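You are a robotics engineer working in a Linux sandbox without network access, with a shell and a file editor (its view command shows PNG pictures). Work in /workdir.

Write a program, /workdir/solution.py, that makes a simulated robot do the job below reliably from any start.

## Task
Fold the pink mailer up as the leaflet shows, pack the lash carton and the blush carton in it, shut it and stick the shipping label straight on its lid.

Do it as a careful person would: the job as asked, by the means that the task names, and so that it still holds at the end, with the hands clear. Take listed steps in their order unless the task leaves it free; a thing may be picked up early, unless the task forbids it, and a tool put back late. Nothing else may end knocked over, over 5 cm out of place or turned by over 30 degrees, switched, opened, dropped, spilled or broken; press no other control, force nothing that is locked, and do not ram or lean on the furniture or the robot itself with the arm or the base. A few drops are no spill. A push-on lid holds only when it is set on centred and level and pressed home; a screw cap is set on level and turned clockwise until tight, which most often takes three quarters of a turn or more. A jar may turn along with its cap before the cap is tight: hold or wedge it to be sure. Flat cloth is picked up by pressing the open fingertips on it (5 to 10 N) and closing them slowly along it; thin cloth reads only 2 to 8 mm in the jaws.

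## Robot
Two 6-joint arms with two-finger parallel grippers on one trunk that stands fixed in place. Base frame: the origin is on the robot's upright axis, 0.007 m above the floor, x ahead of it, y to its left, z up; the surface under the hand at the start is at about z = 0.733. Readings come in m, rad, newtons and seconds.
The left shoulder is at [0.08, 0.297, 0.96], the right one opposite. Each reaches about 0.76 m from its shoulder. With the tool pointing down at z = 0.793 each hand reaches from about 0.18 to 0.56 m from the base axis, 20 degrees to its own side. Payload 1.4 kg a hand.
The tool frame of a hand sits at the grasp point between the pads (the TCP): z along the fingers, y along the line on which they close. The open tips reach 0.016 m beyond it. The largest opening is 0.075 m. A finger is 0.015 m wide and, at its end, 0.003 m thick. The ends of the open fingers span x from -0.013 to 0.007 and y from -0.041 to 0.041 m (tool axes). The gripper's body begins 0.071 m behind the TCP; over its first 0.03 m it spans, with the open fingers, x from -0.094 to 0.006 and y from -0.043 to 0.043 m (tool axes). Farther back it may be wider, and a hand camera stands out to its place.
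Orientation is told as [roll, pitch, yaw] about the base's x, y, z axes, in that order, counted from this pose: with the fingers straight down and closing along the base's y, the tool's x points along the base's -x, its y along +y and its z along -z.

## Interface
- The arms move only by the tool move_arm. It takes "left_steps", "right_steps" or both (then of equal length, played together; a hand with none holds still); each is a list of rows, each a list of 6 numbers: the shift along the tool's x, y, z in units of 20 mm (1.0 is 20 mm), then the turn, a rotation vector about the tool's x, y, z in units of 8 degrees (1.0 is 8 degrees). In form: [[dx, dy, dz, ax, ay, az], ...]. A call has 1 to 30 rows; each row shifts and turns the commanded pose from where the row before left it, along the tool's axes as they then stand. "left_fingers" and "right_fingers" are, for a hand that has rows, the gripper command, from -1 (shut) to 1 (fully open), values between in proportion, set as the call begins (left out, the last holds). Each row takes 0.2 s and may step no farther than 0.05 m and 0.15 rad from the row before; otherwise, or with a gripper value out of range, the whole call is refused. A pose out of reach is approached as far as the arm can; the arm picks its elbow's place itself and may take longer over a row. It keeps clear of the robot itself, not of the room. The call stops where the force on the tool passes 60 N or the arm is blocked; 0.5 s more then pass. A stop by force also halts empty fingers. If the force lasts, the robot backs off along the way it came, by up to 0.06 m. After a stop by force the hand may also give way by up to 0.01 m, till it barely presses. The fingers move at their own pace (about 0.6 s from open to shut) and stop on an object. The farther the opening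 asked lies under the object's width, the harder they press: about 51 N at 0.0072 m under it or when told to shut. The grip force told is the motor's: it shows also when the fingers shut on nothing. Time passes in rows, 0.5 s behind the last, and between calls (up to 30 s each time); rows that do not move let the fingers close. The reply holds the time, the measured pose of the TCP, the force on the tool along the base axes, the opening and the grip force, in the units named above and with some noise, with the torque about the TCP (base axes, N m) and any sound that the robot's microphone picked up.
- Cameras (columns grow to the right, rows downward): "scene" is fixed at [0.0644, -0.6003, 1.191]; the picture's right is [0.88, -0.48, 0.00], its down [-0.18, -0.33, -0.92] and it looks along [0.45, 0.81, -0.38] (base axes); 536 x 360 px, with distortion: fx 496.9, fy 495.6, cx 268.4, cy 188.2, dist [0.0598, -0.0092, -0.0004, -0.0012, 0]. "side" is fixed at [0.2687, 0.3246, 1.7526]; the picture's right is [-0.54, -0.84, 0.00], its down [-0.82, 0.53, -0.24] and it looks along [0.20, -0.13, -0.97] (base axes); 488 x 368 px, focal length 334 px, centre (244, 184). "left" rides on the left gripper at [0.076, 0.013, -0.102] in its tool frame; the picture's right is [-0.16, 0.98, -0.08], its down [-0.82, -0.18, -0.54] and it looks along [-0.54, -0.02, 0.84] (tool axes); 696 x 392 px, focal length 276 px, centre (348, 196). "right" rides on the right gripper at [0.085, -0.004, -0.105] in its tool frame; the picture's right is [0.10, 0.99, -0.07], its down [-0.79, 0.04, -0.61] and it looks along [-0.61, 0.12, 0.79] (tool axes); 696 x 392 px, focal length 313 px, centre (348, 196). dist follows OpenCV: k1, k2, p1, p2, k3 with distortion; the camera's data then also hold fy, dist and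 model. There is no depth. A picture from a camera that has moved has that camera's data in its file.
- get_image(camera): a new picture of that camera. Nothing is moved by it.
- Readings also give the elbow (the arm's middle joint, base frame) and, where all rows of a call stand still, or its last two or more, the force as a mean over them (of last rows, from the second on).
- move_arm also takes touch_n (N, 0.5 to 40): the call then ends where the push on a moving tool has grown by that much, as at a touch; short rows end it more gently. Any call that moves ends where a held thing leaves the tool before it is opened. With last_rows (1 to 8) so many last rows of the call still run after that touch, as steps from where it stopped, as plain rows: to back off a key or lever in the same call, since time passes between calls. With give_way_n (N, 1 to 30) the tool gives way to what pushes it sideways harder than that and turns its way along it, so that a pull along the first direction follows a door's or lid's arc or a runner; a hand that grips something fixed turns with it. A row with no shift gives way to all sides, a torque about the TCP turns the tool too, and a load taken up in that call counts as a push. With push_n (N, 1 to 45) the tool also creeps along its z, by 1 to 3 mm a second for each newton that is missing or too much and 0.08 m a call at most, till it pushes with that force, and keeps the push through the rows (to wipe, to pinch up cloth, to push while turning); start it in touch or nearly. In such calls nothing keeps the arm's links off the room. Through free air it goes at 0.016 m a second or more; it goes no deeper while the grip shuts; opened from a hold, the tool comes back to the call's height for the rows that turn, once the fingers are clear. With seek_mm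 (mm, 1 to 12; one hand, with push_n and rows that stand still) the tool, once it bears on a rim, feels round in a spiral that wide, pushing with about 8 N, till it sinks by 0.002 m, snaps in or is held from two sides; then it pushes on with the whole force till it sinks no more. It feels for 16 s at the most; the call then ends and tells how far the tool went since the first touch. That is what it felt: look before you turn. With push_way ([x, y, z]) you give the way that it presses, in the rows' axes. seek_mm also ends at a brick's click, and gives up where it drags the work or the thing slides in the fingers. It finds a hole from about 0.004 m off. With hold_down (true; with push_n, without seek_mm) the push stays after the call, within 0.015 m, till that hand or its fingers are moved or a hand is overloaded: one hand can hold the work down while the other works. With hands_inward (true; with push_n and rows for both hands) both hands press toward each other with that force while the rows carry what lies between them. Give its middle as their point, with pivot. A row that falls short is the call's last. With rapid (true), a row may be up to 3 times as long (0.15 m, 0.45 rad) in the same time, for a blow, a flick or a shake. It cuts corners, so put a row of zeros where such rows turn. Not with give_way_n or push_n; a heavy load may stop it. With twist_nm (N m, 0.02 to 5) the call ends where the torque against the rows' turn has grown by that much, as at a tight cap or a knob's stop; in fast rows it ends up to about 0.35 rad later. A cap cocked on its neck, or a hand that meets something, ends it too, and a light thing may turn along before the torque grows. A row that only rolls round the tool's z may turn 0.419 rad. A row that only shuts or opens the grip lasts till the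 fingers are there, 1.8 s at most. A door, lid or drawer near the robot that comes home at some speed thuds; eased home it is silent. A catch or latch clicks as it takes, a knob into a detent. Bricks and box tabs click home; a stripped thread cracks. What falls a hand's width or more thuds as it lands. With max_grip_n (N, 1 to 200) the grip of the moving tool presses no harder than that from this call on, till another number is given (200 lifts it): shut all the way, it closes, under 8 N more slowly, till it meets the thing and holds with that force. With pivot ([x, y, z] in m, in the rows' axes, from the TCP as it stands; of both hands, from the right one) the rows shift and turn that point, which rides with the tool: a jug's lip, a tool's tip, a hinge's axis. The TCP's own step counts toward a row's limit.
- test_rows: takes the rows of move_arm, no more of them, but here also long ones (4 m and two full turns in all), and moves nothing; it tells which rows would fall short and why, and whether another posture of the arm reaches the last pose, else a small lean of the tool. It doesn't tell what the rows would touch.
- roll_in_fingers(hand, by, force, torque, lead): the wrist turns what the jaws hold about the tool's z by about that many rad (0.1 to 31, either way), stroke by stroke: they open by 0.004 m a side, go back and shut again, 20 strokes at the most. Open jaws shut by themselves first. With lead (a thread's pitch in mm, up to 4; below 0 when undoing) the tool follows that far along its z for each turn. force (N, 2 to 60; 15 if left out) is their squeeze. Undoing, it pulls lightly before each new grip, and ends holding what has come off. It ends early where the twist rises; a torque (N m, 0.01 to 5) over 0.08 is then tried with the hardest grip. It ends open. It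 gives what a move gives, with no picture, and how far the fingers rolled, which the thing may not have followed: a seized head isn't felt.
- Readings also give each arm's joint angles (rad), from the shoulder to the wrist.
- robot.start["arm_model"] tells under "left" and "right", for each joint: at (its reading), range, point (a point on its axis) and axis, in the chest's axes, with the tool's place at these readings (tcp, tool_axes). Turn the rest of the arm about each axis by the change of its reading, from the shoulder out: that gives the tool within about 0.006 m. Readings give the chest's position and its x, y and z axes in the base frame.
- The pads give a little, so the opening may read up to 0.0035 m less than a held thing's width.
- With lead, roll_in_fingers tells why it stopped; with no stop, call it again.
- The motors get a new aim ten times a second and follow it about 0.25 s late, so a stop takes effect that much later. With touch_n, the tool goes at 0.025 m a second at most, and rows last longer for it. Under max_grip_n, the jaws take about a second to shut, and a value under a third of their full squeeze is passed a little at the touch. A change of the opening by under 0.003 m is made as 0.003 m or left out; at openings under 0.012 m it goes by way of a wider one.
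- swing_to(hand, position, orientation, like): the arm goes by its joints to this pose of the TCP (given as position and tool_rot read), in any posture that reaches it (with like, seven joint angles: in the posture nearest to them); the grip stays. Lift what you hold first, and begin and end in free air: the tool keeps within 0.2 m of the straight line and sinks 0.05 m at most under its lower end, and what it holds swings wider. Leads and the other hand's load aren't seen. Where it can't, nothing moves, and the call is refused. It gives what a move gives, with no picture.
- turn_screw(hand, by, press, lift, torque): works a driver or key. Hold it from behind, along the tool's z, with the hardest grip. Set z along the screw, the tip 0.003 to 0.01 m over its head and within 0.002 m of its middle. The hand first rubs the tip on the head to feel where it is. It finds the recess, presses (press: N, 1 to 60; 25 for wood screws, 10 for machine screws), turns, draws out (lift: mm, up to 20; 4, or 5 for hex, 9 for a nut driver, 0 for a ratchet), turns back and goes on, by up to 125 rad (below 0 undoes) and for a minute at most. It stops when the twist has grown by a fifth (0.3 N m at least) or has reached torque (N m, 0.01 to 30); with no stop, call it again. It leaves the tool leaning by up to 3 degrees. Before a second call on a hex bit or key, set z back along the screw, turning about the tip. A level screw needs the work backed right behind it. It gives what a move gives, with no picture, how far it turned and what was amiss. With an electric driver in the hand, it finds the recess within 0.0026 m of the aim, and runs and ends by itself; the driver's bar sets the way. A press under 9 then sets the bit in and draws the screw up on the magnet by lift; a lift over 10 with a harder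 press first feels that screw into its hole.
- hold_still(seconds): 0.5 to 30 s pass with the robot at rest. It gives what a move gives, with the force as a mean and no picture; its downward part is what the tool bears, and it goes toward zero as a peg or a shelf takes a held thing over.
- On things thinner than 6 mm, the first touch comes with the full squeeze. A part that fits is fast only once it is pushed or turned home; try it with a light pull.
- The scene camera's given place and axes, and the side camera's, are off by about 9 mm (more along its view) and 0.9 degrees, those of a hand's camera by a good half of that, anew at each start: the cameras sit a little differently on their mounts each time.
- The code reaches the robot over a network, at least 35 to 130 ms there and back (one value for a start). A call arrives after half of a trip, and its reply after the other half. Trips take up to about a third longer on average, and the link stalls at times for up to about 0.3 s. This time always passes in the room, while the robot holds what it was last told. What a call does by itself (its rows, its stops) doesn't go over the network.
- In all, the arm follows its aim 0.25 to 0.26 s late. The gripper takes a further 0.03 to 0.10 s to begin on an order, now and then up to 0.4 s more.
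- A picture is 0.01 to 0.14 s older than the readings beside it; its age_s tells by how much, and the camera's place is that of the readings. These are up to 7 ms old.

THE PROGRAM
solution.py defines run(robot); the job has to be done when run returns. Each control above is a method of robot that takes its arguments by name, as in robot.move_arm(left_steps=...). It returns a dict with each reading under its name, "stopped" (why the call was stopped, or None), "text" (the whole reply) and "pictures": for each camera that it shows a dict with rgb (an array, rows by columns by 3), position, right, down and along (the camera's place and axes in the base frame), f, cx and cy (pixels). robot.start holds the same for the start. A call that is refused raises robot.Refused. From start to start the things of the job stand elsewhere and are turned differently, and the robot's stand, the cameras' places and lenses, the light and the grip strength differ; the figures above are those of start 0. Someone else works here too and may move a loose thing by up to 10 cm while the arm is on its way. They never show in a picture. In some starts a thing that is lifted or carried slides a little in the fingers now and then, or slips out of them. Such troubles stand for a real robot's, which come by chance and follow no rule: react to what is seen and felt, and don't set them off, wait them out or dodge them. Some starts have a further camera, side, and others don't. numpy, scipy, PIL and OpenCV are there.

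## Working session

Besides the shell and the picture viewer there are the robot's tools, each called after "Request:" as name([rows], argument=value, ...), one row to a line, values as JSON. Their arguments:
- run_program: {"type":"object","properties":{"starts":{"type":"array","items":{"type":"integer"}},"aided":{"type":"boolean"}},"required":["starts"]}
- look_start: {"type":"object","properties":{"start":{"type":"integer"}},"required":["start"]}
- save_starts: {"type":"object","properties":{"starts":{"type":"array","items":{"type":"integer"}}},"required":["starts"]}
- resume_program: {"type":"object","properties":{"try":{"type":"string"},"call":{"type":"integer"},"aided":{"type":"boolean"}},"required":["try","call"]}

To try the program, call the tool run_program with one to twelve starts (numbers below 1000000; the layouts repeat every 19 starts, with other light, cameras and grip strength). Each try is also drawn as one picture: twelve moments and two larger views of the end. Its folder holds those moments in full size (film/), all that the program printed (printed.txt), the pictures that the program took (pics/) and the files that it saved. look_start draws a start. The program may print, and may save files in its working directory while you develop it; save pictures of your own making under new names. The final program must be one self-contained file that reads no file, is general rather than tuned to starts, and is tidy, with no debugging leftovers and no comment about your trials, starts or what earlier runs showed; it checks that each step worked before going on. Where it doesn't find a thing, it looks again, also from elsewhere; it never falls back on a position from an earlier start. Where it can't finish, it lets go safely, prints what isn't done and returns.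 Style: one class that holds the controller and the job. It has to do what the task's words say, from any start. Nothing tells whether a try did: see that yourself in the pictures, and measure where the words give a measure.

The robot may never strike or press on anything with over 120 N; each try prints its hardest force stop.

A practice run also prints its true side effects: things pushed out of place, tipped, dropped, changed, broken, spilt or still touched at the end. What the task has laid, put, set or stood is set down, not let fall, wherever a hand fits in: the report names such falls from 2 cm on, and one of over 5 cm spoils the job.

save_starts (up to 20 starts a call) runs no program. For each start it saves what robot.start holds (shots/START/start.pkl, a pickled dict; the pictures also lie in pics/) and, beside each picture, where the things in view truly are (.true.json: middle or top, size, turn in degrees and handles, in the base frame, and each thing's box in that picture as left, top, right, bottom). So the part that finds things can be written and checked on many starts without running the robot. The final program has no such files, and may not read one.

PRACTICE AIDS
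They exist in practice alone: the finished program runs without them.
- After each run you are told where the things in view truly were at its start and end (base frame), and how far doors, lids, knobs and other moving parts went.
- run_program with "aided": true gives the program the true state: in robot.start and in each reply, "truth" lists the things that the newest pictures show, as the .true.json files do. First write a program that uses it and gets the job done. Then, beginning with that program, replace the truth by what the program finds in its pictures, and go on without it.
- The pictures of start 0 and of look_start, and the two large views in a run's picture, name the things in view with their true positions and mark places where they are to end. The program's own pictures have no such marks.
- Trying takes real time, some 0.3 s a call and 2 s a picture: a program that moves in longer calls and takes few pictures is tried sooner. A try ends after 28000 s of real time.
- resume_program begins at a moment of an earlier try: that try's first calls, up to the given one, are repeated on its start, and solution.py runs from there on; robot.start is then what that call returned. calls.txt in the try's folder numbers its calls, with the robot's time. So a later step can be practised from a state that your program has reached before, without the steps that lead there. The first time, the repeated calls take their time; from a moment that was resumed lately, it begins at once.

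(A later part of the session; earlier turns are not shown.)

```bash
cd /workdir
python3 - <<'E'
s=open('src/e_fold.py').read()
a=s.index("    def on_strip")
s=s[:a]+'''    def rise(self, hand, height=110):
        """Path points that take the load off a hand and raise it clear of the walls."""
        return [self.shifted(hand, (0, 0, 0)), self.shifted(hand, (0, -10, max(0, height - self.place_of(hand)[2])))]

    def carry_box(self, hand, target):
        self.move(fingers={hand: 50}, speed=200, **{OTHER[hand]: self.rise(OTHER[hand]) + [self.stand_by(OTHER[hand])]})
        self.move(fingers={hand: 50}, speed=200, **{hand: self.rise(hand) + [self.on_front_wall(hand, up=50, x=-30), self.on_front_wall(hand, x=-30)]})
        self.grip(hand); status(self, "pinch", hand)
        start, path = self.box, []
        for share, angle, up in ((0, 64, 8), (1, 64, 8), (1, 84, 0)):
            self.box = pose((0, 0, up)) @ between(start, target, share)
            path.append(self.on_front_wall(hand, angle, x=-30))
        self.move(speed=100, **{hand: path})
        self.move(fingers={hand: 30}, **{hand: path[-1:] * 2 + [self.on_front_wall(hand, 84, 45, x=-30)]})

'''.replace("self.move(fingers={hand: 50}, speed=200, **{OTHER","self.move(speed=200, **{OTHER")+s[a:]
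s=s.replace("tilt=0, far=229):","tilt=0, far=229, x=30):").replace("self.near(hand, (30, -56.5 - 36 - up","self.near(hand, (x, -56.5 - 36 - up")
s=s.replace("hand: [under(-260, 120, 75), under(-260, 16, 75)],\n            holder: [self.shifted(holder, (0, 0, 0)), self.shifted(holder, (0, -10, 80)), self.on","hand: [under(-260, 100, 75), under(-255, 16, 75)],\n            holder: self.rise(holder, 85) + [self.on")
open('src/e_fold.py','w').write(s)
s=open('dev/e10.py').read()
a=s.index("    yield 'rears'"); b=s.index("def experiment")
s=s[:a]+'''    yield 'carry',lambda:j.carry_box('left',level_pose(430,130,j.table,-112*DEG))
    yield 'rears',lambda:(j.hold_down('left',-20,-20,slant(28,55),slant(90,-92),20,80),j.fold_ear('right','front'),j.fold_ear('right','back'))
    yield 'rstart',lambda:j.start_side('right')
    yield 'rside',lambda:j.roll_side('right')
'''+s[b:]
open('dev/e10.py','w').write(s)
E
./m.sh lears n=9 | sed 's/ llw=.//'
```

```text
[2 120.7] seen  bw=61 fw=75 lbe=79 lfe=78 | 
[3 124.4] hold l[-22 -19 6] F[-1 1 22] w0.0  bw=61 fw=75 lbe=79 lfe=78 | 
[4 126.5] at r[136 -82 23] F[ 3 -2 2] w0.0  bw=62 fw=75 lbe=78 lfe=78 | 
[5 128.4] 90 r[ 99 -30 28] F[ 3 -6 1] w0.0  bw=62 fw=90 lbe=78 lfe=78 rfe=92 |  R.fing>right_front_ear:3 L.slider>front:1 R.tip>right_front_ear:3
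[6 130.1] 140 r[ 77 -40 27] F[ 5 -1 2] w0.0  bw=62 fw=73 lbe=78 lfe=78 rfe=140 |  R.tip>right_front_ear:5
[7 131.4] off r[125 -32 40] F[-2 4 -0] w0.0  bw=62 fw=73 lbe=78 lfe=78 rfe=79 |  R.tip>right_front_ear:3
[9 135.0] at r[150 115 64] F[ 6 2 12] w0.0  bw=62 fw=73 lbe=78 lfe=78 rfe=79 |  R.slider>label_feeder:65
[10 137.7] 90 r[91 25 41] F[ 1 -1 -2] w0.0  bw=62 fw=73 lbe=78 lfe=78 rfe=79 |  R.slider>label_feeder:21
[11 139.6] 140 r[67 56 40] F[ 2 -3 0] w0.0  bw=62 fw=73 lbe=78 lfe=78 rfe=79 | 
[12 141.7] off r[126 38 52] F[-1 0 2] w0.0  bw=62 fw=73 lbe=78 lfe=77 rfe=78 | 
[15 145.5] seen  bw=63 fw=73 lbe=78 lfe=77 rfe=78 | 
[17 151.1] pinch r[-32 -63 38] F[ 0 -0 0] w1.0 box[1 1 2] -0 tilt1 bw=69 fw=80 lbe=77 lfe=77 rfe=78 | R.pad>front:46
[18 152.2] lifted r[-24 -76 57] F[-2 2 -1] w0.7 box[12 -6 21] -3 tilt4 bw=68 fw=57 lbe=77 lfe=77 rfe=78 | R.pad>front:36 R.fing>front:11
[19 153.5] under l[-189 -12 75] F[-1 -0 -3] w75.0 r[-22 -76 58] F[ 1 -0 -0] w0.5 box[11 -6 28] -2 tilt4 bw=68 fw=58 lbe=77 lfe=77 rfe=78 | R.tip>front:4 R.fing>front:13 R.pad>front:34 L.pad>left_inner:3
[20 154.4] half l[-199 -9 64] F[ 1 -2 1] w34.1 r[-18 -76 56] F[ 1 -0 -0] w2.6 box[16 -8 29] -2 tilt3 bw=67 fw=60 lbe=77 lfe=77 low=3 rfe=78 | R.tip>front:3 R.fing>front:8 R.pad>front:38 L.pad>left_inner:10 L.tip>left_inner:9
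[21 156.1] held l[-195 -8 51] F[-3 1 -0] w2.3 r[-22 -62 32] F[ 4 -2 -1] w1.1 box[12 -4 6] -1 tilt3 bw=68 fw=85 lbe=76 lfe=77 liw=24 low=7 lwt=12 rfe=77 | R.pad>front:35 R.fing>front:7 L.pad>left_inner:25
[24 161.8] ear r[107 36 48] F[ 1 -2 1] w0.0 box[20 -9 2] -1 tilt1 bw=66 fw=82 lbe=76 lfe=77 liw=22 low=8 lwt=11 rfe=77 | L.pad>left_inner:21
[25 163.5] ear down r[107 -5 7] F[ 0 2 10] w0.0 box[ 21 -10 1] -1 tilt1 bw=67 fw=78 lbe=76 lfe=77 liw=21 low=9 lwt=10 rfe=54 | L.pad>left_inner:26 R.fin>right_front_ear:5  R.slider>right_front_ear:2
[26 166.2] raised l[-114 -13 110] F[-6 -3 3] w2.2 box[21 -9 -0] -1 bw=68 fw=78 lbe=76 lfe=77 liw=36 low=49 lwt=12 rfe=53 |  R.slider>right_front_ear:5 L.pad>left_inner:29 R.fin>right_front_ear:1
[28 169.6] off l[-207 -29 107] F[ 3 0 -3] w24.0 box[22 -9 -0] -1 bw=68 fw=77 lbe=76 lfe=76 liw=14 low=20 rfe=54 |  R.slider>right_front_ear:3 L.pad>left_inner:25
[29 169.6] seen box[22 -9 -0] -1 bw=68 fw=77 lbe=76 lfe=76 liw=14 low=20 rfe=54 | 
[30 170.7] at l[-207 -9 47] F[-3 1 3] w0.0  bw=68 fw=77 lbe=76 lfe=76 liw=14 low=21 rfe=54 | R.tip>floor:9 R.slider>right_front_ear:2 L.fing>left_inner:1
[31 172.4] up l[-99 -11 107] F[-5 -2 0] w0.0 box[-0 0 1] -0 tilt1 bw=68 fw=76 lbe=86 lfe=87 liw=20 low=83 lwt=5 rfe=57 |  R.slider>right_front_ear:3 L.fing>left_inner:1 L.tip>left_inner:2
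[32 173.5] open l[-117 -12 100] F[2 3 1] w64.0  bw=68 fw=76 lbe=88 lfe=89 liw=22 low=88 lwt=6 rfe=55 |  R.slider>right_front_ear:5 L.tip>left_inner:2
[33 174.4] 55 l[-96 -13 89] F[-6 -2 4] w63.9  bw=68 fw=76 lbe=93 lfe=93 liw=39 low=91 lwt=13 rfe=55 | R.tip>floor:8 R.slider>right_front_ear:3 L.tip>left_inner:4
[34 175.3] 105 l[-90 -13 54] F[-2 0 6] w64.0  bw=68 fw=76 lbe=93 lfe=93 liw=97 low=91 lwt=13 rfe=55 | R.tip>floor:8 R.slider>right_front_ear:3 L.tip>left_inner:4 L.pad>left_inner:1
[35 176.4] 54 l[-75 -13 34] F[-3 -1 3] w54.1 box[-1 -2 -0] 1 bw=68 fw=76 lbe=89 lfe=89 liw=115 low=88 lwt=8 rfe=55 |  R.slider>right_front_ear:2 L.tip>left_inner:2 L.pad>left_inner:4 L.pad>left_outer:1
[36 178.1] soft l[-78 -13 23] F[7 2 4] w45.0 box[-2 -2 -0] 1 bw=68 fw=76 lbe=89 lfe=89 liw=126 low=90 lwt=12 rfe=55 | R.tip>floor:9 R.slider>right_front_ear:2 L.pad>left_outer:8 L.pad>left_top:4 L.pad>left_inner:12 L.tip>lef
[37 179.0] hard l[-85 -13 20] F[6 1 3] w39.1 box[-5 -3 -0] 0 bw=68 fw=76 lbe=89 lfe=89 liw=126 low=90 lwt=20 rfe=55 |  L.pad>left_outer:22 L.pad>left_inner:26 R.fin>right_front_ear:1
[38 180.7] off l[-96 -15 97] F[ 0 -1 -1] w40.0 box[-18 -9 -0] 2 bw=68 fw=76 lbe=79 lfe=79 liw=76 low=56 lwt=7 rfe=50 |  R.fin>right_front_ear:1 L.pad>left_outer:23 L.pad>left_inner:26
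[39 180.7] seen box[-18 -9 -0] 2 bw=68 fw=76 lbe=79 lfe=79 liw=76 low=56 lwt=7 rfe=50 | 
took 6 sTraceback (most recent call last):
  File "<stdin>", line 23, in <module>
ValueError: substring not found
```

```bash
cd /workdir && python3 - <<'E'
s=open('dev/e10.py').read()
a=s.index("    yield 'rears'")
s=s[:a]+'''    yield 'carry',lambda:j.carry_box('left',level_pose(430,130,j.table,-112*DEG))
    yield 'rears',lambda:(j.hold_down('left',-20,-20,slant(28,55),slant(90,-92),20,80),j.fold_ear('right','front'),j.fold_ear('right','back'))
    yield 'rstart',lambda:j.start_side('right')
    yield 'rside',lambda:j.roll_side('right')
'''
open('dev/e10.py','w').write(s)
s=open('src/e_fold.py').read()
a=s.index("        self.move(**{hand: [point(90, a, 42, 12, 4, 64)"); b=s.index("        self.move(fingers={hand: 0}, squeeze=200, **{hand: [astride")
s=s[:a]+'''        self.move(fingers={hand: 58}, **{hand: [point(90, a, 38, 8, 4, 58) for a in (80, 105)]}); status(self, 105, hand); snap(self, "f")
        astride = lambda z, gap, press=0: self.near(hand, (-100 + gap / 2, -12, z), (0, 0.55, -1), push=(0, 0, -press))
        self.move(fingers={hand: 46}, **{hand: [astride(48, 44, 5), astride(44, 44, 5)]}); status(self, 46, hand)
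        self.move(fingers={hand: 0}, squeeze=10, speed=30, **{hand: [astride(36, 30, 6), astride(28, 10, 6)]}); status(self, "soft", hand); snap(self, "f")
'''+s[b:].replace("astride(22, 10","astride(28, 10")
open('src/e_fold.py','w').write(s)
E
./m.sh lears n=9 | sed 's/ llw=.//; s/lfe=7.//'
```

```text
[3 123.1] pinch l[-30 -62 38] F[-1 -1 1] w1.7 box[-2 1 0] 0 bw=68 fw=79 lbe=78  |  L.pad>front:19
[6 127.5] seen box[-1 -1 -0] -0 bw=68 fw=78 lbe=78  | L.pad>front:26 L.fing>front:5
[8 134.9] at r[135 -79 24] F[4 1 1] w0.0  bw=68 fw=77 lbe=77  |  right_GUARD:99
[9 136.8] 90 r[100 -38 29] F[ 7 -5 1] w0.0  bw=68 fw=89 lbe=77  rfe=88 |  R.fing>right_front_ear:4 L.slider>front:2 R.tip>right_front_ear:4
[10 138.5] 140 r[ 79 -40 22] F[8 1 3] w0.0  bw=68 fw=73 lbe=77  rfe=140 |  L.slider>front:1 R.tip>right_front_ear:6
[11 139.8] off r[128 -29 39] F[-3 3 -1] w0.0  bw=68 fw=73 lbe=77  rfe=79 |  R.tip>right_front_ear:4
[13 143.4] at r[136 84 24] F[ 3 -2 2] w0.0  bw=68 fw=73 lbe=77  rfe=79 | 
[14 146.1] 90 r[106 43 43] F[9 0 1] w0.0 box[-10 7 -0] 6 bw=86 fw=73 lbe=77  rbe=11 rfe=78 rlw=78 |  R.fing>right_back_ear:1 R.tip>right_back_ear:2 R.slider>right_wing:9 L.j5>tuck:1 R.fin>right_wing:6
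[15 148.0] 140 r[66 68 48] F[ 5 -2 3] w0.0 box[-10 7 -0] 6 bw=67 fw=73 lbe=77  rbe=11 rfe=78 rlw=111 |  R.fin>right_wing:5 R.slider>right_wing:3
[16 150.1] off r[126 35 47] F[-4 1 -1] w0.0 box[-10 7 -0] 6 bw=67 fw=73 lbe=77  rbe=11 rfe=78 rlw=65 |  R.slider>right_wing:4
[18 151.6] seen box[-10 7 -0] 6 bw=67 fw=73 lbe=77  rbe=11 rfe=78 rlw=65 | 
[20 158.0] pinch l[ 32 -61 38] F[-0 0 1] w1.2 box[-4 1 0] 0 bw=69 fw=80 lbe=76  rbe=9 rfe=78 rlw=65 |  L.pad>front:42
[21 159.1] lifted l[ 24 -77 57] F[ 0 2 -2] w0.7 box[-15 -6 22] 3 tilt5 bw=68 fw=57 lbe=76  rbe=9 rfe=77 rlw=65 | L.pad>front:43 L.fing>front:9
[22 160.4] under r[190 -11 74] F[ 1 1 -3] w75.0 l[ 23 -77 59] F[-0 0 -0] w0.5 box[-15 -8 27] 3 tilt4 bw=68 fw=59 lbe=76  rbe=9 rfe=77 rlw=64 | L.tip>front:1 L.fing>front:14 L.pad>front:37 R.pad>right_inner:3
[23 161.3] half r[197 -10 64] F[-0 -0 3] w34.1 l[ 20 -78 58] F[-1 -0 -1] w1.5 box[-19 -11 32] 3 tilt2 bw=69 fw=61 lbe=76  rbe=9 rfe=77 rlw=64 row=3 | L.fing>front:13 L.pad>front:28 R.pad>right_inner:4
[24 163.0] held r[197 -6 47] F[3 2 2] w2.6 l[ 24 -61 38] F[-3 -5 1] w2.5 box[-17 -4 12] 1 tilt6 bw=67 fw=83 lbe=76  rbe=9 rfe=77 riw=13 rlw=64 row=8 rwt=21 | L.pad>front:27 R.pad>right_inner:25 R.tip>right_inner:6
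[27 168.7] ear l[-108 36 48] F[-0 -2 1] w0.0 box[-38 -4 4] 1 tilt2 bw=66 fw=82 lbe=74  rbe=9 rfe=77 rlw=63 rwt=5 | R.pad>right_inner:28
[28 170.4] ear down l[-102 -12  7] F[-1 2 11] w0.0 box[-39 -3 -0] 1 bw=66 fw=80 lbe=74 lfe=64 rbe=9 rfe=77 rlw=63 rwt=5 | L.slider>left_front_ear:10 L.tip>floor:3
[29 173.1] raised r[102 -13 108] F[ 7 -1 -1] w0.0 box[-39 -3 -0] 1 bw=66 fw=80 lbe=74 lfe=64 rbe=9 rfe=77 rlw=63 rwt=5 | L.tip>floor:5 L.slider>left_front_ear:8
[31 176.5] off r[206 -27 110] F[-4 1 -3] w24.0 box[-39 -3 -0] 1 bw=66 fw=80 lbe=74 lfe=64 rbe=9 rfe=77 rlw=63 rwt=4 | L.tip>floor:5 L.slider>left_front_ear:7
[32 176.5] seen box[-39 -3 -0] 1 bw=66 fw=80 lbe=74 lfe=64 rbe=9 rfe=77 rlw=63 rwt=4 | 
[33 177.6] at r[208 -12 44] F[ 4 -0 3] w0.0  bw=66 fw=80 lbe=74 lfe=64 rbe=9 rfe=77 rlw=63 rwt=4 | L.tip>floor:5 L.slider>left_front_ear:7
[34 179.3] up r[ 90 -13 110] F[ 6 -1 -1] w0.0  bw=66 fw=80 lbe=74 lfe=64 rbe=9 rfe=77 rlw=63 rwt=4 | L.tip>floor:5 L.slider>left_front_ear:7
[35 180.4] open r[115 -18 100] F[-5 1 1] w64.0  bw=66 fw=80 lbe=74 lfe=64 rbe=9 rfe=77 rlw=63 rwt=4 | L.tip>floor:5 L.slider>left_front_ear:7
[36 181.3] 55 r[ 94 -19 77] F[ 5 -1 -1] w64.0  bw=66 fw=80 lbe=74 lfe=64 rbe=9 rfe=76 rlw=63 rwt=4 | L.tip>floor:5 L.slider>left_front_ear:7
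[37 182.4] 105 r[101 -17 37] F[ 4 -1 -0] w58.0  bw=66 fw=80 lbe=74 lfe=64 rbe=9 rfe=76 rlw=63 rwt=4 | L.tip>floor:5 L.slider>left_front_ear:7
[38 183.5] 46 r[ 91 -19 20] F[ 8 -2 -0] w46.0  bw=66 fw=80 lbe=74 lfe=64 rbe=9 rfe=76 rlw=63 rwt=4 | L.tip>floor:5 L.slider>left_front_ear:7
[39 185.0] soft r[ 95 -22 9] F[-7 2 1] w2.6  bw=66 fw=80 lbe=74 lfe=64 rbe=9 rfe=90 rlw=63 rwt=4 | L.tip>floor:8 L.slider>left_front_ear:7 R.pad>right_front_ear:10 R.fin>right_front_ear:2
[40 185.9] hard r[ 95 -22 9] F[-4 1 2] w2.4  bw=66 fw=80 lbe=74 lfe=64 rbe=9 rfe=90 rlw=62 rwt=4 | L.tip>floor:5 L.slider>left_front_ear:7 R.pad>right_front_ear:8
[41 187.6] off r[ 95 -13 98] F[ 4 -1 -2] w40.0  bw=66 fw=80 lbe=74 lfe=64 rbe=9 rfe=79 rlw=62 rwt=4 | L.tip>floor:5 L.slider>left_front_ear:7
[42 187.6] seen  bw=66 fw=80 lbe=74 lfe=64 rbe=9 rfe=79 rlw=62 rwt=4 | 
took 6 s
```

```bash
cd /workdir && cat > t16.py <<'E'
from opt import *
K=(0,55,95,140)
def make(x):
    S=[]
    for B,h in((BX(440,60,5),'left'),(BX(420,110,-20),'right')):
        j=J(B); n=h+' back ear'
        for wall,a,gap in((61,0,16),(77,0,16),(78,28,4),(78,55,4),(78,75,4),(77,95,4),(72,118,4),(64,145,4))[::1 if h=='left' else 2]:
            p=[np.interp(a,K,x[i::3]) for i in range(3)]
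            f=folded({'back':wall,'left back ear':a})['left back ear']
            sp=j.near(h,carry(f,(-134,82,-gap)),slant(*p[:2]),slant(90,p[2]),f[:3,:3]@[0,0,2.5*(a>0)])
            S.append((B,{h:sp,OTHER[h]:j.near(OTHER[h],(-30,-20,5),slant(28,55),slant(90,-92),(0,0,-20))} if a>100 else {h:sp},{'back':wall,'front':72,n:a,h+' front ear':84},{h:[n,h+' front ear']} if a else None))
    return S
x0=np.array([50,12,-70,48,40,-85,44,50,-150,38,22,-172.])
show(make(x0),9)
import opt
m0=opt.margins
def m1(*a):
    M=m0(*a)
    return {k:v+(12 if 'finger>' in k and 'ear' in k else 8 if 'stiff' in k or 'table' in k else 0) for k,v in M.items()}
opt.margins=m1
x=optimise(make,x0,[4,8,12]*4,iters=14,pop=20,pen=lambda x:.03*np.abs(np.diff(x[2::3])).sum()+.2*max(0,x[0]-45)); show(make(x),10)
E
python3 t16.py
```

```text
  r finger>right back ear 1@8, l finger>left back ear 1@0, l finger>left wing 10@4, r finger>right wing 10@10, l stiff 12@5, r slider>right front ear 12@11, l slider>left front ear 12@6, r stiff 13@10, r slider>front 18@6
[47, 1, -95, 55, 55, -94, 39, 35, -154, 36, 20, -161] 5
  r finger>right back ear 14@8, l finger>left back ear 14@0, r finger>right wing 16@9, l finger>left wing 16@2, l slider>left front ear 16@6, r slider>right front ear 16@11
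  r finger>right back ear 14@8, l finger>left back ear 14@0, r finger>right wing 16@9, l finger>left wing 16@2, l slider>left front ear 16@6, r slider>right front ear 16@11, r slider>front 18@6, l slider>front 18@11, r stiff 21@9, l stiff 21@3
```

```bash
cd /workdir && python3 - <<'E'
s=open('src/e_fold.py').read()
s=s.replace("""((self.angles[wall], 54, 5, -112), (78, 49, 30, -135), (64, 38, 20, -172)) if way > 0 else (
            (self.angles[wall], 34, 50, -130), (90, 33, 30, -120), (72, 32, 5, -110))""","""((self.angles[wall], 48, 3, -88), (78, 53, 50, -90), (77, 41, 42, -152), (64, 37, 20, -166)) if way > 0 else (
            (self.angles[wall], 32, 35, -150), (90, 32, 28, -135), (86, 32, 15, -125), (72, 32, 5, -120))""").replace("np.interp(angle, (0, 55, 135), values)","np.interp(angle, (0, 55, 95, 140), values)")
s=s.replace("[point(0, 0, 18, 60, 95), point(0, 0, 18, 6, 75), point(0, 0, 18, 4)]","[point(0, 0, 5, 60, 90), point(0, 0, 19 + 5 * way, 6, 72), point(0, 0, 19 + 5 * way, 4)]").replace("for a in (15, 40, 65, 90)]","for a in (15, 35, 55, 75, 95)]")
s=s.replace("return self.near(hand, (-230, -70, 160), slant(15, 20), slant(90, -110))","return self.near(hand, (-200, -10, 150), slant(20, 25), slant(90, -120))")
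open('src/e_fold.py','w').write(s)
E
./build.sh dev/e10.py dev/chain.py; cat > feas.py <<'E'
"""dry-run stages; map reach/guard margins over box poses; footprints of low hand parts"""
from opt import *
import lib
lib.status=lib.snap=lib.relocate=lambda *a,**k:None
class Dry(MailerJob):
    def __init__(s,**angles):
        s.box=np.eye(4); s.table=0; s.angles=dict(dict(front=78,back=72),**angles); s.goal={h:s.stand_by(h) for h in SIDE}; s.P=[]; s.w={h:0 for h in SIDE}; s.robot=s
    def hold_still(s,**k): pass
    def note(s,r): pass
    def look(s,c): pass
    def tip(s,h): return s.goal[h][0]
    def opening(s,h): return 2.2
    def move(s,fingers=None,speed=0,squeeze=0,**paths):
        s.w.update(fingers or {})
        for h,p in paths.items():
            for g in p:
                if g is not s.goal[h]: s.P.append((h,g[0],np.asarray(g[1],float),s.w[h],sys._getframe(1).f_code.co_name+':%d'%sys._getframe(1).f_lineno))
                s.goal[h]=g
def rec(f,**a):
    d=Dry(**a); f(d); seen=set(); P=[]
    for p in d.P:
        k=(p[0],)+tuple((p[1][:3,3]/12).round())+tuple((p[1][:3,:3]*6).round().ravel())+tuple((p[2]/2).round())
        if k not in seen: seen.add(k); P.append(p)
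    return P
def marg(P,B):
    w=(99,)
    for h,tip,push,_,tag in P:
        T=B@tip; q,m=arm_joints(h,T@pose(-TIP)); F=arm_frames(h,q); g=q+joint_torques(F,T[:3,3],B[:3,:3]@push)*(1+GIVE)/STIFFNESS
        w=min(w,(m*100,'reach',h[0],tag),(min((g-LOW).min(),(HIGH-g).min())*100+5,'greach',h[0],tag),(body_gap(arm_frames(h,g))/2,'guard',h[0],tag))
    return w
def table(P,Xs,Ys,Ds):
    import collections; C=collections.Counter()
    print('dir X\\Y '+' '.join('%4d'%y for y in Ys))
    for d in Ds:
        for x in Xs:
            r=[marg(P,BX(x,y,d)) for y in Ys]; C.update(w[1:] for w in r if -25<w[0]<5)
            print('%3d %3d '%(d,x)+' '.join('%3.0f'%w[0]+(w[2] if w[1]!='guard' else 'G') if w[0]>-10 else '   .' for w in r))
    print(C.most_common(5))
def foot(P,zmax):
    Q=[]
    for h,tip,_,w,_ in P:
        T=tip@pose(-TIP); X=np.concatenate([carry(T,p) for f,n,p in PARTS if f==6]+[carry(T,FING[s]+[0,s*w/2,0]) for s in(-1,1)]); Q.append(X[X[:,2]<zmax,:2])
    Q=np.concatenate(Q); return Q[np.unique((Q/8).round(),axis=0,return_index=True)[1]]
E
cat > t17.py <<'E'
from feas import *
P=rec(lambda j:(j.hold_down('left',-20,-20,slant(28,55),slant(90,-92),20,80),j.fold_ear('right','front'),j.fold_ear('right','back'),j.start_side('right'),j.roll_side('right')))
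table(P,(390,410,430,450,470),(0,40,80,120,160,200),(-30,-15,0,15))
Q=foot(P,92); print(cv2.approxPolyDP(cv2.convexHull(np.float32(Q)),6,True)[:,0].round().tolist())
G=[(x,y,d) for x in range(380,470,10) for y in range(0,230,15) for d in range(-35,30,5)]; G=[g for g in G if marg(P,BX(*g))[0]>3]
for n in range(19):
    f=rep.layout(n)['label feeder']; F=level_pose(*f['centre']*1e3,f['yaw']*DEG)
    r=max((pgap(carry(BX(*g),np.c_[Q,Q[:,0]*0]),F@pose((0,-12,0)),np.array([60,71,500]))[0],g) for g in G); print(n,round(r[0]),r[1],end='; ')
E
time python3 t17.py
```

```text
dir X\Y    0   40   80  120  160  200
-30 390    .    .    .    .    .    .
-30 410    .    .    .    .    .    .
-30 430    .    .    .    .    .    .
-30 450    .    .    .    .    .    .
-30 470    .    .    .    .    .    .
-15 390  -7G  -7G  -7G  -7G  -7G  -7G
-15 410   3G   3G   3G   3G   3G   3G
-15 430  13G  13G  13G  13G  13G   5r
-15 450  23G  23G  23G  23G  18l  -4r
-15 470  27l  25l  22l  16l   9l    .
  0 390  11G  11G  11G  11G  11G  11G
  0 410  21G  20G  20G  20G  20G  21G
  0 430  30G  29G  29G  29G  29G  21r
  0 450  24r  29r  30r  25r  17r   5r
  0 470   4r   9r   9r   5r  -3r    .
 15 390  -6r  -5r  -6r    .    .    .
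 15 410    .    .    .    .    .    .
 15 430    .    .    .    .    .    .
 15 450    .    .    .    .    .    .
 15 470    .    .    .    .    .    .
[(('guard', 'r', 'roll_side:758'), 16), (('reach', 'r', 'fold_ear:698'), 9), (('guard', 'r', 'fold_ear:698'), 6), (('reach', 'l', 'hold_down:595'), 6), (('reach', 'r', 'start_side:752'), 2)]
[[346.0, 38.0], [271.0, 178.0], [179.0, 181.0], [-141.0, 53.0], [-169.0, 9.0], [-175.0, -117.0], [-149.0, -145.0], [-67.0, -176.0], [299.0, -175.0], [334.0, -52.0]]
0 65 (380, 225, -5); 1 249 (410, 225, 5); 2 107 (390, 225, -10); 3 173 (390, 225, -10); 4 87 (380, 225, 0); 5 137 (390, 225, -10); 6 303 (420, 225, 0); 7 105 (380, 225, -5); 8 271 (380, 225, 0); 9 92 (390, 225, 5); 10 106 (390, 225, -10); 11 117 (380, 225, -5); 12 309 (390, 225, -10); 13 65 (380, 225, 0); 14 80 (380, 225, 0); 15 66 (390, 225, -10); 16 122 (380, 225, -5); 17 177 (380, 225, 0); 18 358 (410, 225, 5); 
real	0m36.196s
user	0m36.205s
sys	0m0.063s
```

```bash
cd /workdir && sed -i 's/level_pose(430,130,j.table,-112\*DEG)/level_pose(425,150,j.table,-93*DEG)/' dev/e10.py && ./m.sh lears n=9 k=2 | sed 's/ llw=.//; s/lfe=7.//'; ./m.sh hold n=9 k=1 nokeep=1 | tail -6
```

```text
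[3 122.9] pinch l[-30 -63 38] F[-0 -0 1] w1.0 box[-2 1 1] -0 bw=69 fw=80 lbe=78  |  L.pad>front:40
[6 127.3] seen box[-1 -0 -0] -0 bw=68 fw=78 lbe=77  | L.tip>front:5 L.fing>front:9 L.pad>front:40
[8 134.5] at r[135 -75 25] F[ 4 -1 1] w0.0  bw=68 fw=77 lbe=77  | 
[9 137.0] 90 r[ 93 -30 27] F[ 5 -5 1] w0.0  bw=68 fw=89 lbe=77  rfe=103 |  R.fing>right_front_ear:3 L.slider>front:2 R.tip>right_front_ear:3
[10 138.5] 140 r[ 76 -39 26] F[ 7 -1 2] w0.0  bw=68 fw=74 lbe=77  rfe=140 |  R.tip>right_front_ear:4
[11 140.0] off r[128 -29 39] F[-2 4 -0] w0.0  bw=68 fw=74 lbe=77  rfe=79 |  R.tip>right_front_ear:3
[13 144.2] at r[135 89 23] F[ 2 -5 2] w0.0  bw=68 fw=74 lbe=77  rfe=79 | 
[14 148.3] 90 r[102 32 38] F[ 6 -2 0] w0.0  bw=80 fw=74 lbe=77  rbe=88 rfe=79 |  R.fing>right_back_ear:2 R.tip>right_back_ear:2
[15 150.0] 140 r[77 59 39] F[ 6 -6 2] w0.0  bw=53 fw=74 lbe=77  rbe=140 rfe=79 |  R.tip>right_back_ear:4
[16 153.3] off r[126 36 48] F[-3 2 -0] w0.0  bw=62 fw=74 lbe=76  rbe=81 rfe=79 |  R.tip>right_back_ear:3
[18 154.8] seen  bw=62 fw=74 lbe=76  rbe=81 rfe=79 | 
took 3 s
[6 110.4] at l[-135 90 24] F[-1 4 0] w0.0  bw=72 fw=73 lbe=14 lfe=79 llw=6 | 
[7 114.5] 90 l[-100 30 37] F[-4 0 -2] w0.0  bw=77 fw=73 lbe=92 lfe=79 llw=5 |  L.fing>left_back_ear:2 L.tip>left_back_ear:2
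[8 116.2] 140 l[-74 56 39] F[-3 -5 3] w0.0  bw=54 fw=73 lbe=140 lfe=79 llw=5 |  L.tip>left_back_ear:4
[9 119.5] off l[-126 38 52] F[2 1 3] w0.0  bw=62 fw=73 lbe=81 lfe=79 llw=5 |  L.tip>left_back_ear:3
[11 121.0] seen  bw=62 fw=73 lbe=81 lfe=79 llw=5 | 
took 2 s
```

Request:
resume_program(try="052_start9", call=87, aided=true)

```text
start 9: the program ran to its end; ended at 236 s after 43 calls; force stops 0; side effects: order box left back ear is still touched; order box left front ear is still touched; picture: runs/054_start9/film.png
truly, at the start (base frame, m): pink mailer middle [0.439, 0.037, 0.74], turned -90.0 degrees; lash carton middle [0.579, 0.375, 0.748], turned 176.0 degrees; pink mailer inside top [0.443, 0.037, 0.742], turned -90.0 degrees; blush carton middle [0.628, 0.262, 0.748], turned -131.0 degrees; shipping label middle [0.562, -0.211, 0.814], turned -124.0 degrees; pink mailer right front ear middle [0.353, -0.083, 0.74], turned to -0.0 degrees (shut 90.0, open 0.0); pink mailer right outer wall middle [0.44, -0.093, 0.74], turned to -0.0 degrees (shut 90.0, open 0.0); pink mailer right wall top middle [0.44, -0.128, 0.74], turned to 0.0 degrees (shut 90.0, open 0.0); pink mailer right inner wall middle [0.44, -0.162, 0.74], turned to 0.0 degrees (shut 90.0, open 0.0); pink mailer front wall middle [0.352, 0.037, 0.74], turned to 0.0 degrees (shut 90.0, open 0.0); pink mailer right back ear middle [0.526, -0.083, 0.74], turned to 0.0 degrees (shut 90.0, open 0.0); pink mailer back wall middle [0.528, 0.037, 0.74], turned to -0.0 degrees (shut 90.0, open 0.0); pink mailer left front ear middle [0.353, 0.157, 0.74], turned to -0.0 degrees (shut 90.0, open 0.0); label feeder middle [0.596, -0.234, 0.776], turned -124.0 degrees; pink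 mailer left outer wall middle [0.439, 0.167, 0.74], turned to -0.0 degrees (shut 90.0, open 0.0); pink mailer right lid wing middle [0.614, -0.073, 0.74], turned to 0.0 degrees (shut 90.0, open 0.0)
truly, at the end (base frame, m): pink mailer middle [0.436, 0.164, 0.74], turned -98.0 degrees; lash carton middle [0.579, 0.375, 0.748], turned 176.0 degrees; pink mailer inside top [0.44, 0.163, 0.742], turned -98.0 degrees; blush carton middle [0.628, 0.262, 0.748], turned -131.0 degrees; shipping label middle [0.562, -0.211, 0.814], turned -124.0 degrees; pink mailer left back ear middle [0.484, 0.251, 0.773], turned to 92.5 degrees (shut 90.0, open 0.0); pink mailer right inner wall middle [0.42, 0.051, 0.812], turned to 64.9 degrees (shut 90.0, open 0.0); pink mailer left front ear middle [0.413, 0.265, 0.775], turned to 85.9 degrees (shut 90.0, open 0.0); pink mailer left outer wall middle [0.454, 0.292, 0.741], turned to 0.3 degrees (shut 90.0, open 0.0); pink mailer right wall top middle [0.416, 0.026, 0.792], turned to 32.8 degrees (shut 90.0, open 0.0); pink mailer right front ear middle [0.384, 0.071, 0.775], turned to 80.1 degrees (shut 90.0, open 0.0); pink mailer right outer wall middle [0.419, 0.046, 0.765], turned to 49.8 degrees (shut 90.0, open 0.0); pink mailer left wall top middle [0.459, 0.327, 0.741], turned to 0.8 degrees (shut 90.0, open 0.0); pink mailer right lid wing middle [0.489, 0.045, 0.858], turned to 1.1 degrees (shut 90.0, open 0.0); pink mailer left lid wing middle [0.518, 0.263, 0.858], turned to 8.1 degrees (shut 90.0, open 0.0); pink mailer back wall middle [0.495, 0.155, 0.772], turned to 83.2 degrees (shut 90.0, open 0.0)
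truly, parts that move: pink mailer right front ear turns from 90 (shut) to 0 (open) degrees: -0 at the start, -0.9 to 155 on the way, 80.1 at the end; pink mailer right outer wall turns from 90 (shut) to 0 (open) degrees: -0 at the start, -0 to 90.4 on the way, 49.8 at the end; pink mailer right wall top turns from 90 (shut) to 0 (open) degrees: 0 at the start, -0.4 to 63.3 on the way, 32.8 at the end; pink mailer right inner wall turns from 90 (shut) to 0 (open) degrees: 0 at the start, 0 to 122 on the way, 64.9 at the end; pink mailer front wall turns from 90 (shut) to 0 (open) degrees: 0 at the start, 0 to 87.9 on the way, 79.5 at the end; pink mailer right back ear turns from 90 (shut) to 0 (open) degrees: 0 at the start, -1.4 to 146.8 on the way, 80.9 at the end; pink mailer back wall turns from 90 (shut) to 0 (open) degrees: -0 at the start, -0 to 83.2 on the way, 83.2 at the end; pink mailer left front ear turns from 90 (shut) to 0 (open) degrees: -0 at the start, -0 to 86.4 on the way, 85.9 at the end
```

```bash
cd /workdir && ./last.sh | sed 's/ llw=.//'
```

```text
## runs/054_start9
resumed /workdir/runs/052_start9/state_85_lears.pkl
[88 162.1] pinch l[-27 -61 41] F[1 0 1] w2.5 box[-0 2 1] -1 bw=64 fw=80 lbe=70 lfe=86
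[91 166.7] seen box[-2 3 0] -1 bw=64 fw=80 lbe=70 lfe=86
== state 91 carry
[93 174.4] at r[149 -72 25] F[ 7 -4 5] w0.0 box[ 0 -0 0] -0 bw=64 fw=80 lbe=70 lfe=86 rfe=3
[94 177.0] 90 r[ 91 -27 31] F[ 3 -3 -0] w0.0 box[ 0 -0 0] -0 bw=64 fw=85 lbe=70 lfe=86 rfe=100
[95 178.6] 140 r[ 67 -46 28] F[3 0 1] w0.0 box[ 0 -0 0] -0 bw=64 fw=72 lbe=70 lfe=86 rfe=155
[96 180.2] off r[130 -29 36] F[-3 4 -2] w0.0 box[ 0 -0 0] -0 bw=64 fw=72 lbe=70 lfe=86 rfe=80
[98 184.7] at r[133 92 21] F[-1 1 0] w0.0 box[ 0 -0 0] -0 bw=64 fw=72 lbe=70 lfe=86 rfe=80
[99 189.0] 90 r[93 25 41] F[ 3 -1 -0] w0.0 box[ 0 -0 0] -0 bw=74 fw=72 lbe=70 lfe=86 rbe=99 rfe=80
[100 190.8] 140 r[72 53 37] F[ 2 -2 1] w0.0 box[ 0 -0 0] -0 bw=58 fw=72 lbe=70 lfe=86 rbe=147 rfe=80
[101 194.2] off r[128 35 45] F[-2 3 -3] w0.0 box[ 0 -0 0] -0 bw=58 fw=72 lbe=70 lfe=86 rbe=76 rfe=80
[103 195.8] seen box[ 0 -0 0] -0 bw=58 fw=72 lbe=70 lfe=86 rbe=76 rfe=80
== state 103 rears
[105 202.5] pinch l[ 31 -62 38] F[-0 -1 1] w2.2 box[-3 1 1] -1 bw=60 fw=80 lbe=70 lfe=86 rbe=76 rfe=80
[106 203.7] lifted l[ 22 -77 58] F[ 2 2 -1] w2.2 box[-9 -2 19] -1 tilt6 bw=60 fw=59 lbe=70 lfe=86 rbe=76 rfe=80
[107 205.1] under r[187 -14 76] F[ 1 -1 -2] w74.5 l[ 23 -77 59] F[ 1 1 -1] w2.2 box[-9 -2 19] -1 tilt6 bw=60 fw=59 lbe=70 lfe=86 rbe=76 rfe=80 row=3
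[108 206.1] half r[196 -12 65] F[-0 -1 1] w34.4 l[ 20 -77 59] F[ 1 1 -0] w2.2 box[-13 -2 19] -0 tilt6 bw=60 fw=58 lbe=70 lfe=86 rbe=76 rfe=80 riw=3 row=4 rwt=3
[109 207.9] held r[192 -16 48] F[ 2 2 -1] w2.0 l[ 24 -60 40] F[-4 -5 0] w2.2 box[-12 1 5] -1 tilt3 bw=61 fw=88 lbe=70 lfe=86 rbe=76 rfe=80 riw=21 row=8 rwt=14
[112 214.5] ear l[-113 40 49] F[-2 -1 -0] w2.1 box[-11 4 3] -2 tilt2 bw=62 lbe=75 lfe=86 rfe=80 riw=21 row=7 rwt=15
[113 216.3] ear down l[-103 31 41] F[-1 -1 14] w2.1 box[-11 2 0] -3 bw=75 fw=81 lbe=91 lfe=86 riw=21 row=7 rwt=14
[114 219.1] raised r[126 -16 106] F[1 1 2] w2.1 box[-12 1 0] -4 lbe=92 lfe=86 rbe=76 rfe=80 riw=25 row=40 rwt=34
[116 223.0] off r[209 -25 109] F[-3 0 -3] w23.9 box[-11 3 1] -3 bw=76 fw=80 lbe=92 lfe=86 riw=10 rwt=15
[117 223.0] seen box[-11 3 1] -3 bw=76 fw=80 lbe=92 lfe=86 riw=10 rwt=15
== state 117 rstart
[118 224.2] at r[207 -12 46] F[ 1 -2 1] w0.0 box[0 0 1] 0 bw=76 fw=80 lbe=92 lfe=86 riw=10 row=15 rwt=15
[119 226.2] up r[ 95 -15 107] F[ 8 -4 1] w0.0 box[-2 -2 1] -1 lbe=93 lfe=86 rbe=85 rfe=86 riw=16 row=76 rwt=26
[120 227.3] open r[114 -14 102] F[-3 2 2] w64.0 box[-3 -3 0] -2 lbe=93 lfe=86 rbe=87 rfe=87 riw=16 row=81 rwt=25
[121 228.3] 55 r[ 86 -15 89] F[ 2 -2 2] w63.8 box[-3 -3 0] -2 lbe=93 lfe=86 rbe=91 rfe=90 riw=23 row=90 rwt=35
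[122 229.5] 105 r[ 82 -14 59] F[-1 -0 4] w58.0 box[-3 -3 0] -2 bw=76 lbe=93 lfe=86 rbe=91 rfe=89 riw=50 row=87 rwt=63
[123 230.8] 46 r[ 73 -13 36] F[ 7 -4 3] w46.1 box[-2 -3 1] -2 fw=78 lbe=93 lfe=86 rbe=89 rfe=89 riw=84 row=88 rwt=56
[124 232.7] soft r[ 81 -17 13] F[-4 1 1] w25.1 box[-1 -3 0] -2 fw=79 lbe=93 lfe=86 rbe=89 rfe=89 riw=109 row=89 rwt=56
[125 234.2] hard r[ 89 -17 12] F[-0 -1 2] w8.5 box[-1 -3 0] -2 fw=80 lbe=92 lfe=86 rbe=90 rfe=90 riw=122 row=90 rwt=57
[126 236.0] off r[ 95 -17 92] F[-1 0 -1] w39.6 box[-1 -3 0] -2 lbe=92 lfe=86 rbe=81 rfe=80 riw=66 row=50 rwt=33
[127 236.0] seen box[-1 -3 0] -2 lbe=92 lfe=86 rbe=81 rfe=80 riw=65 row=50 rwt=33
== state 127 rside
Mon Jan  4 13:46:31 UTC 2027
```

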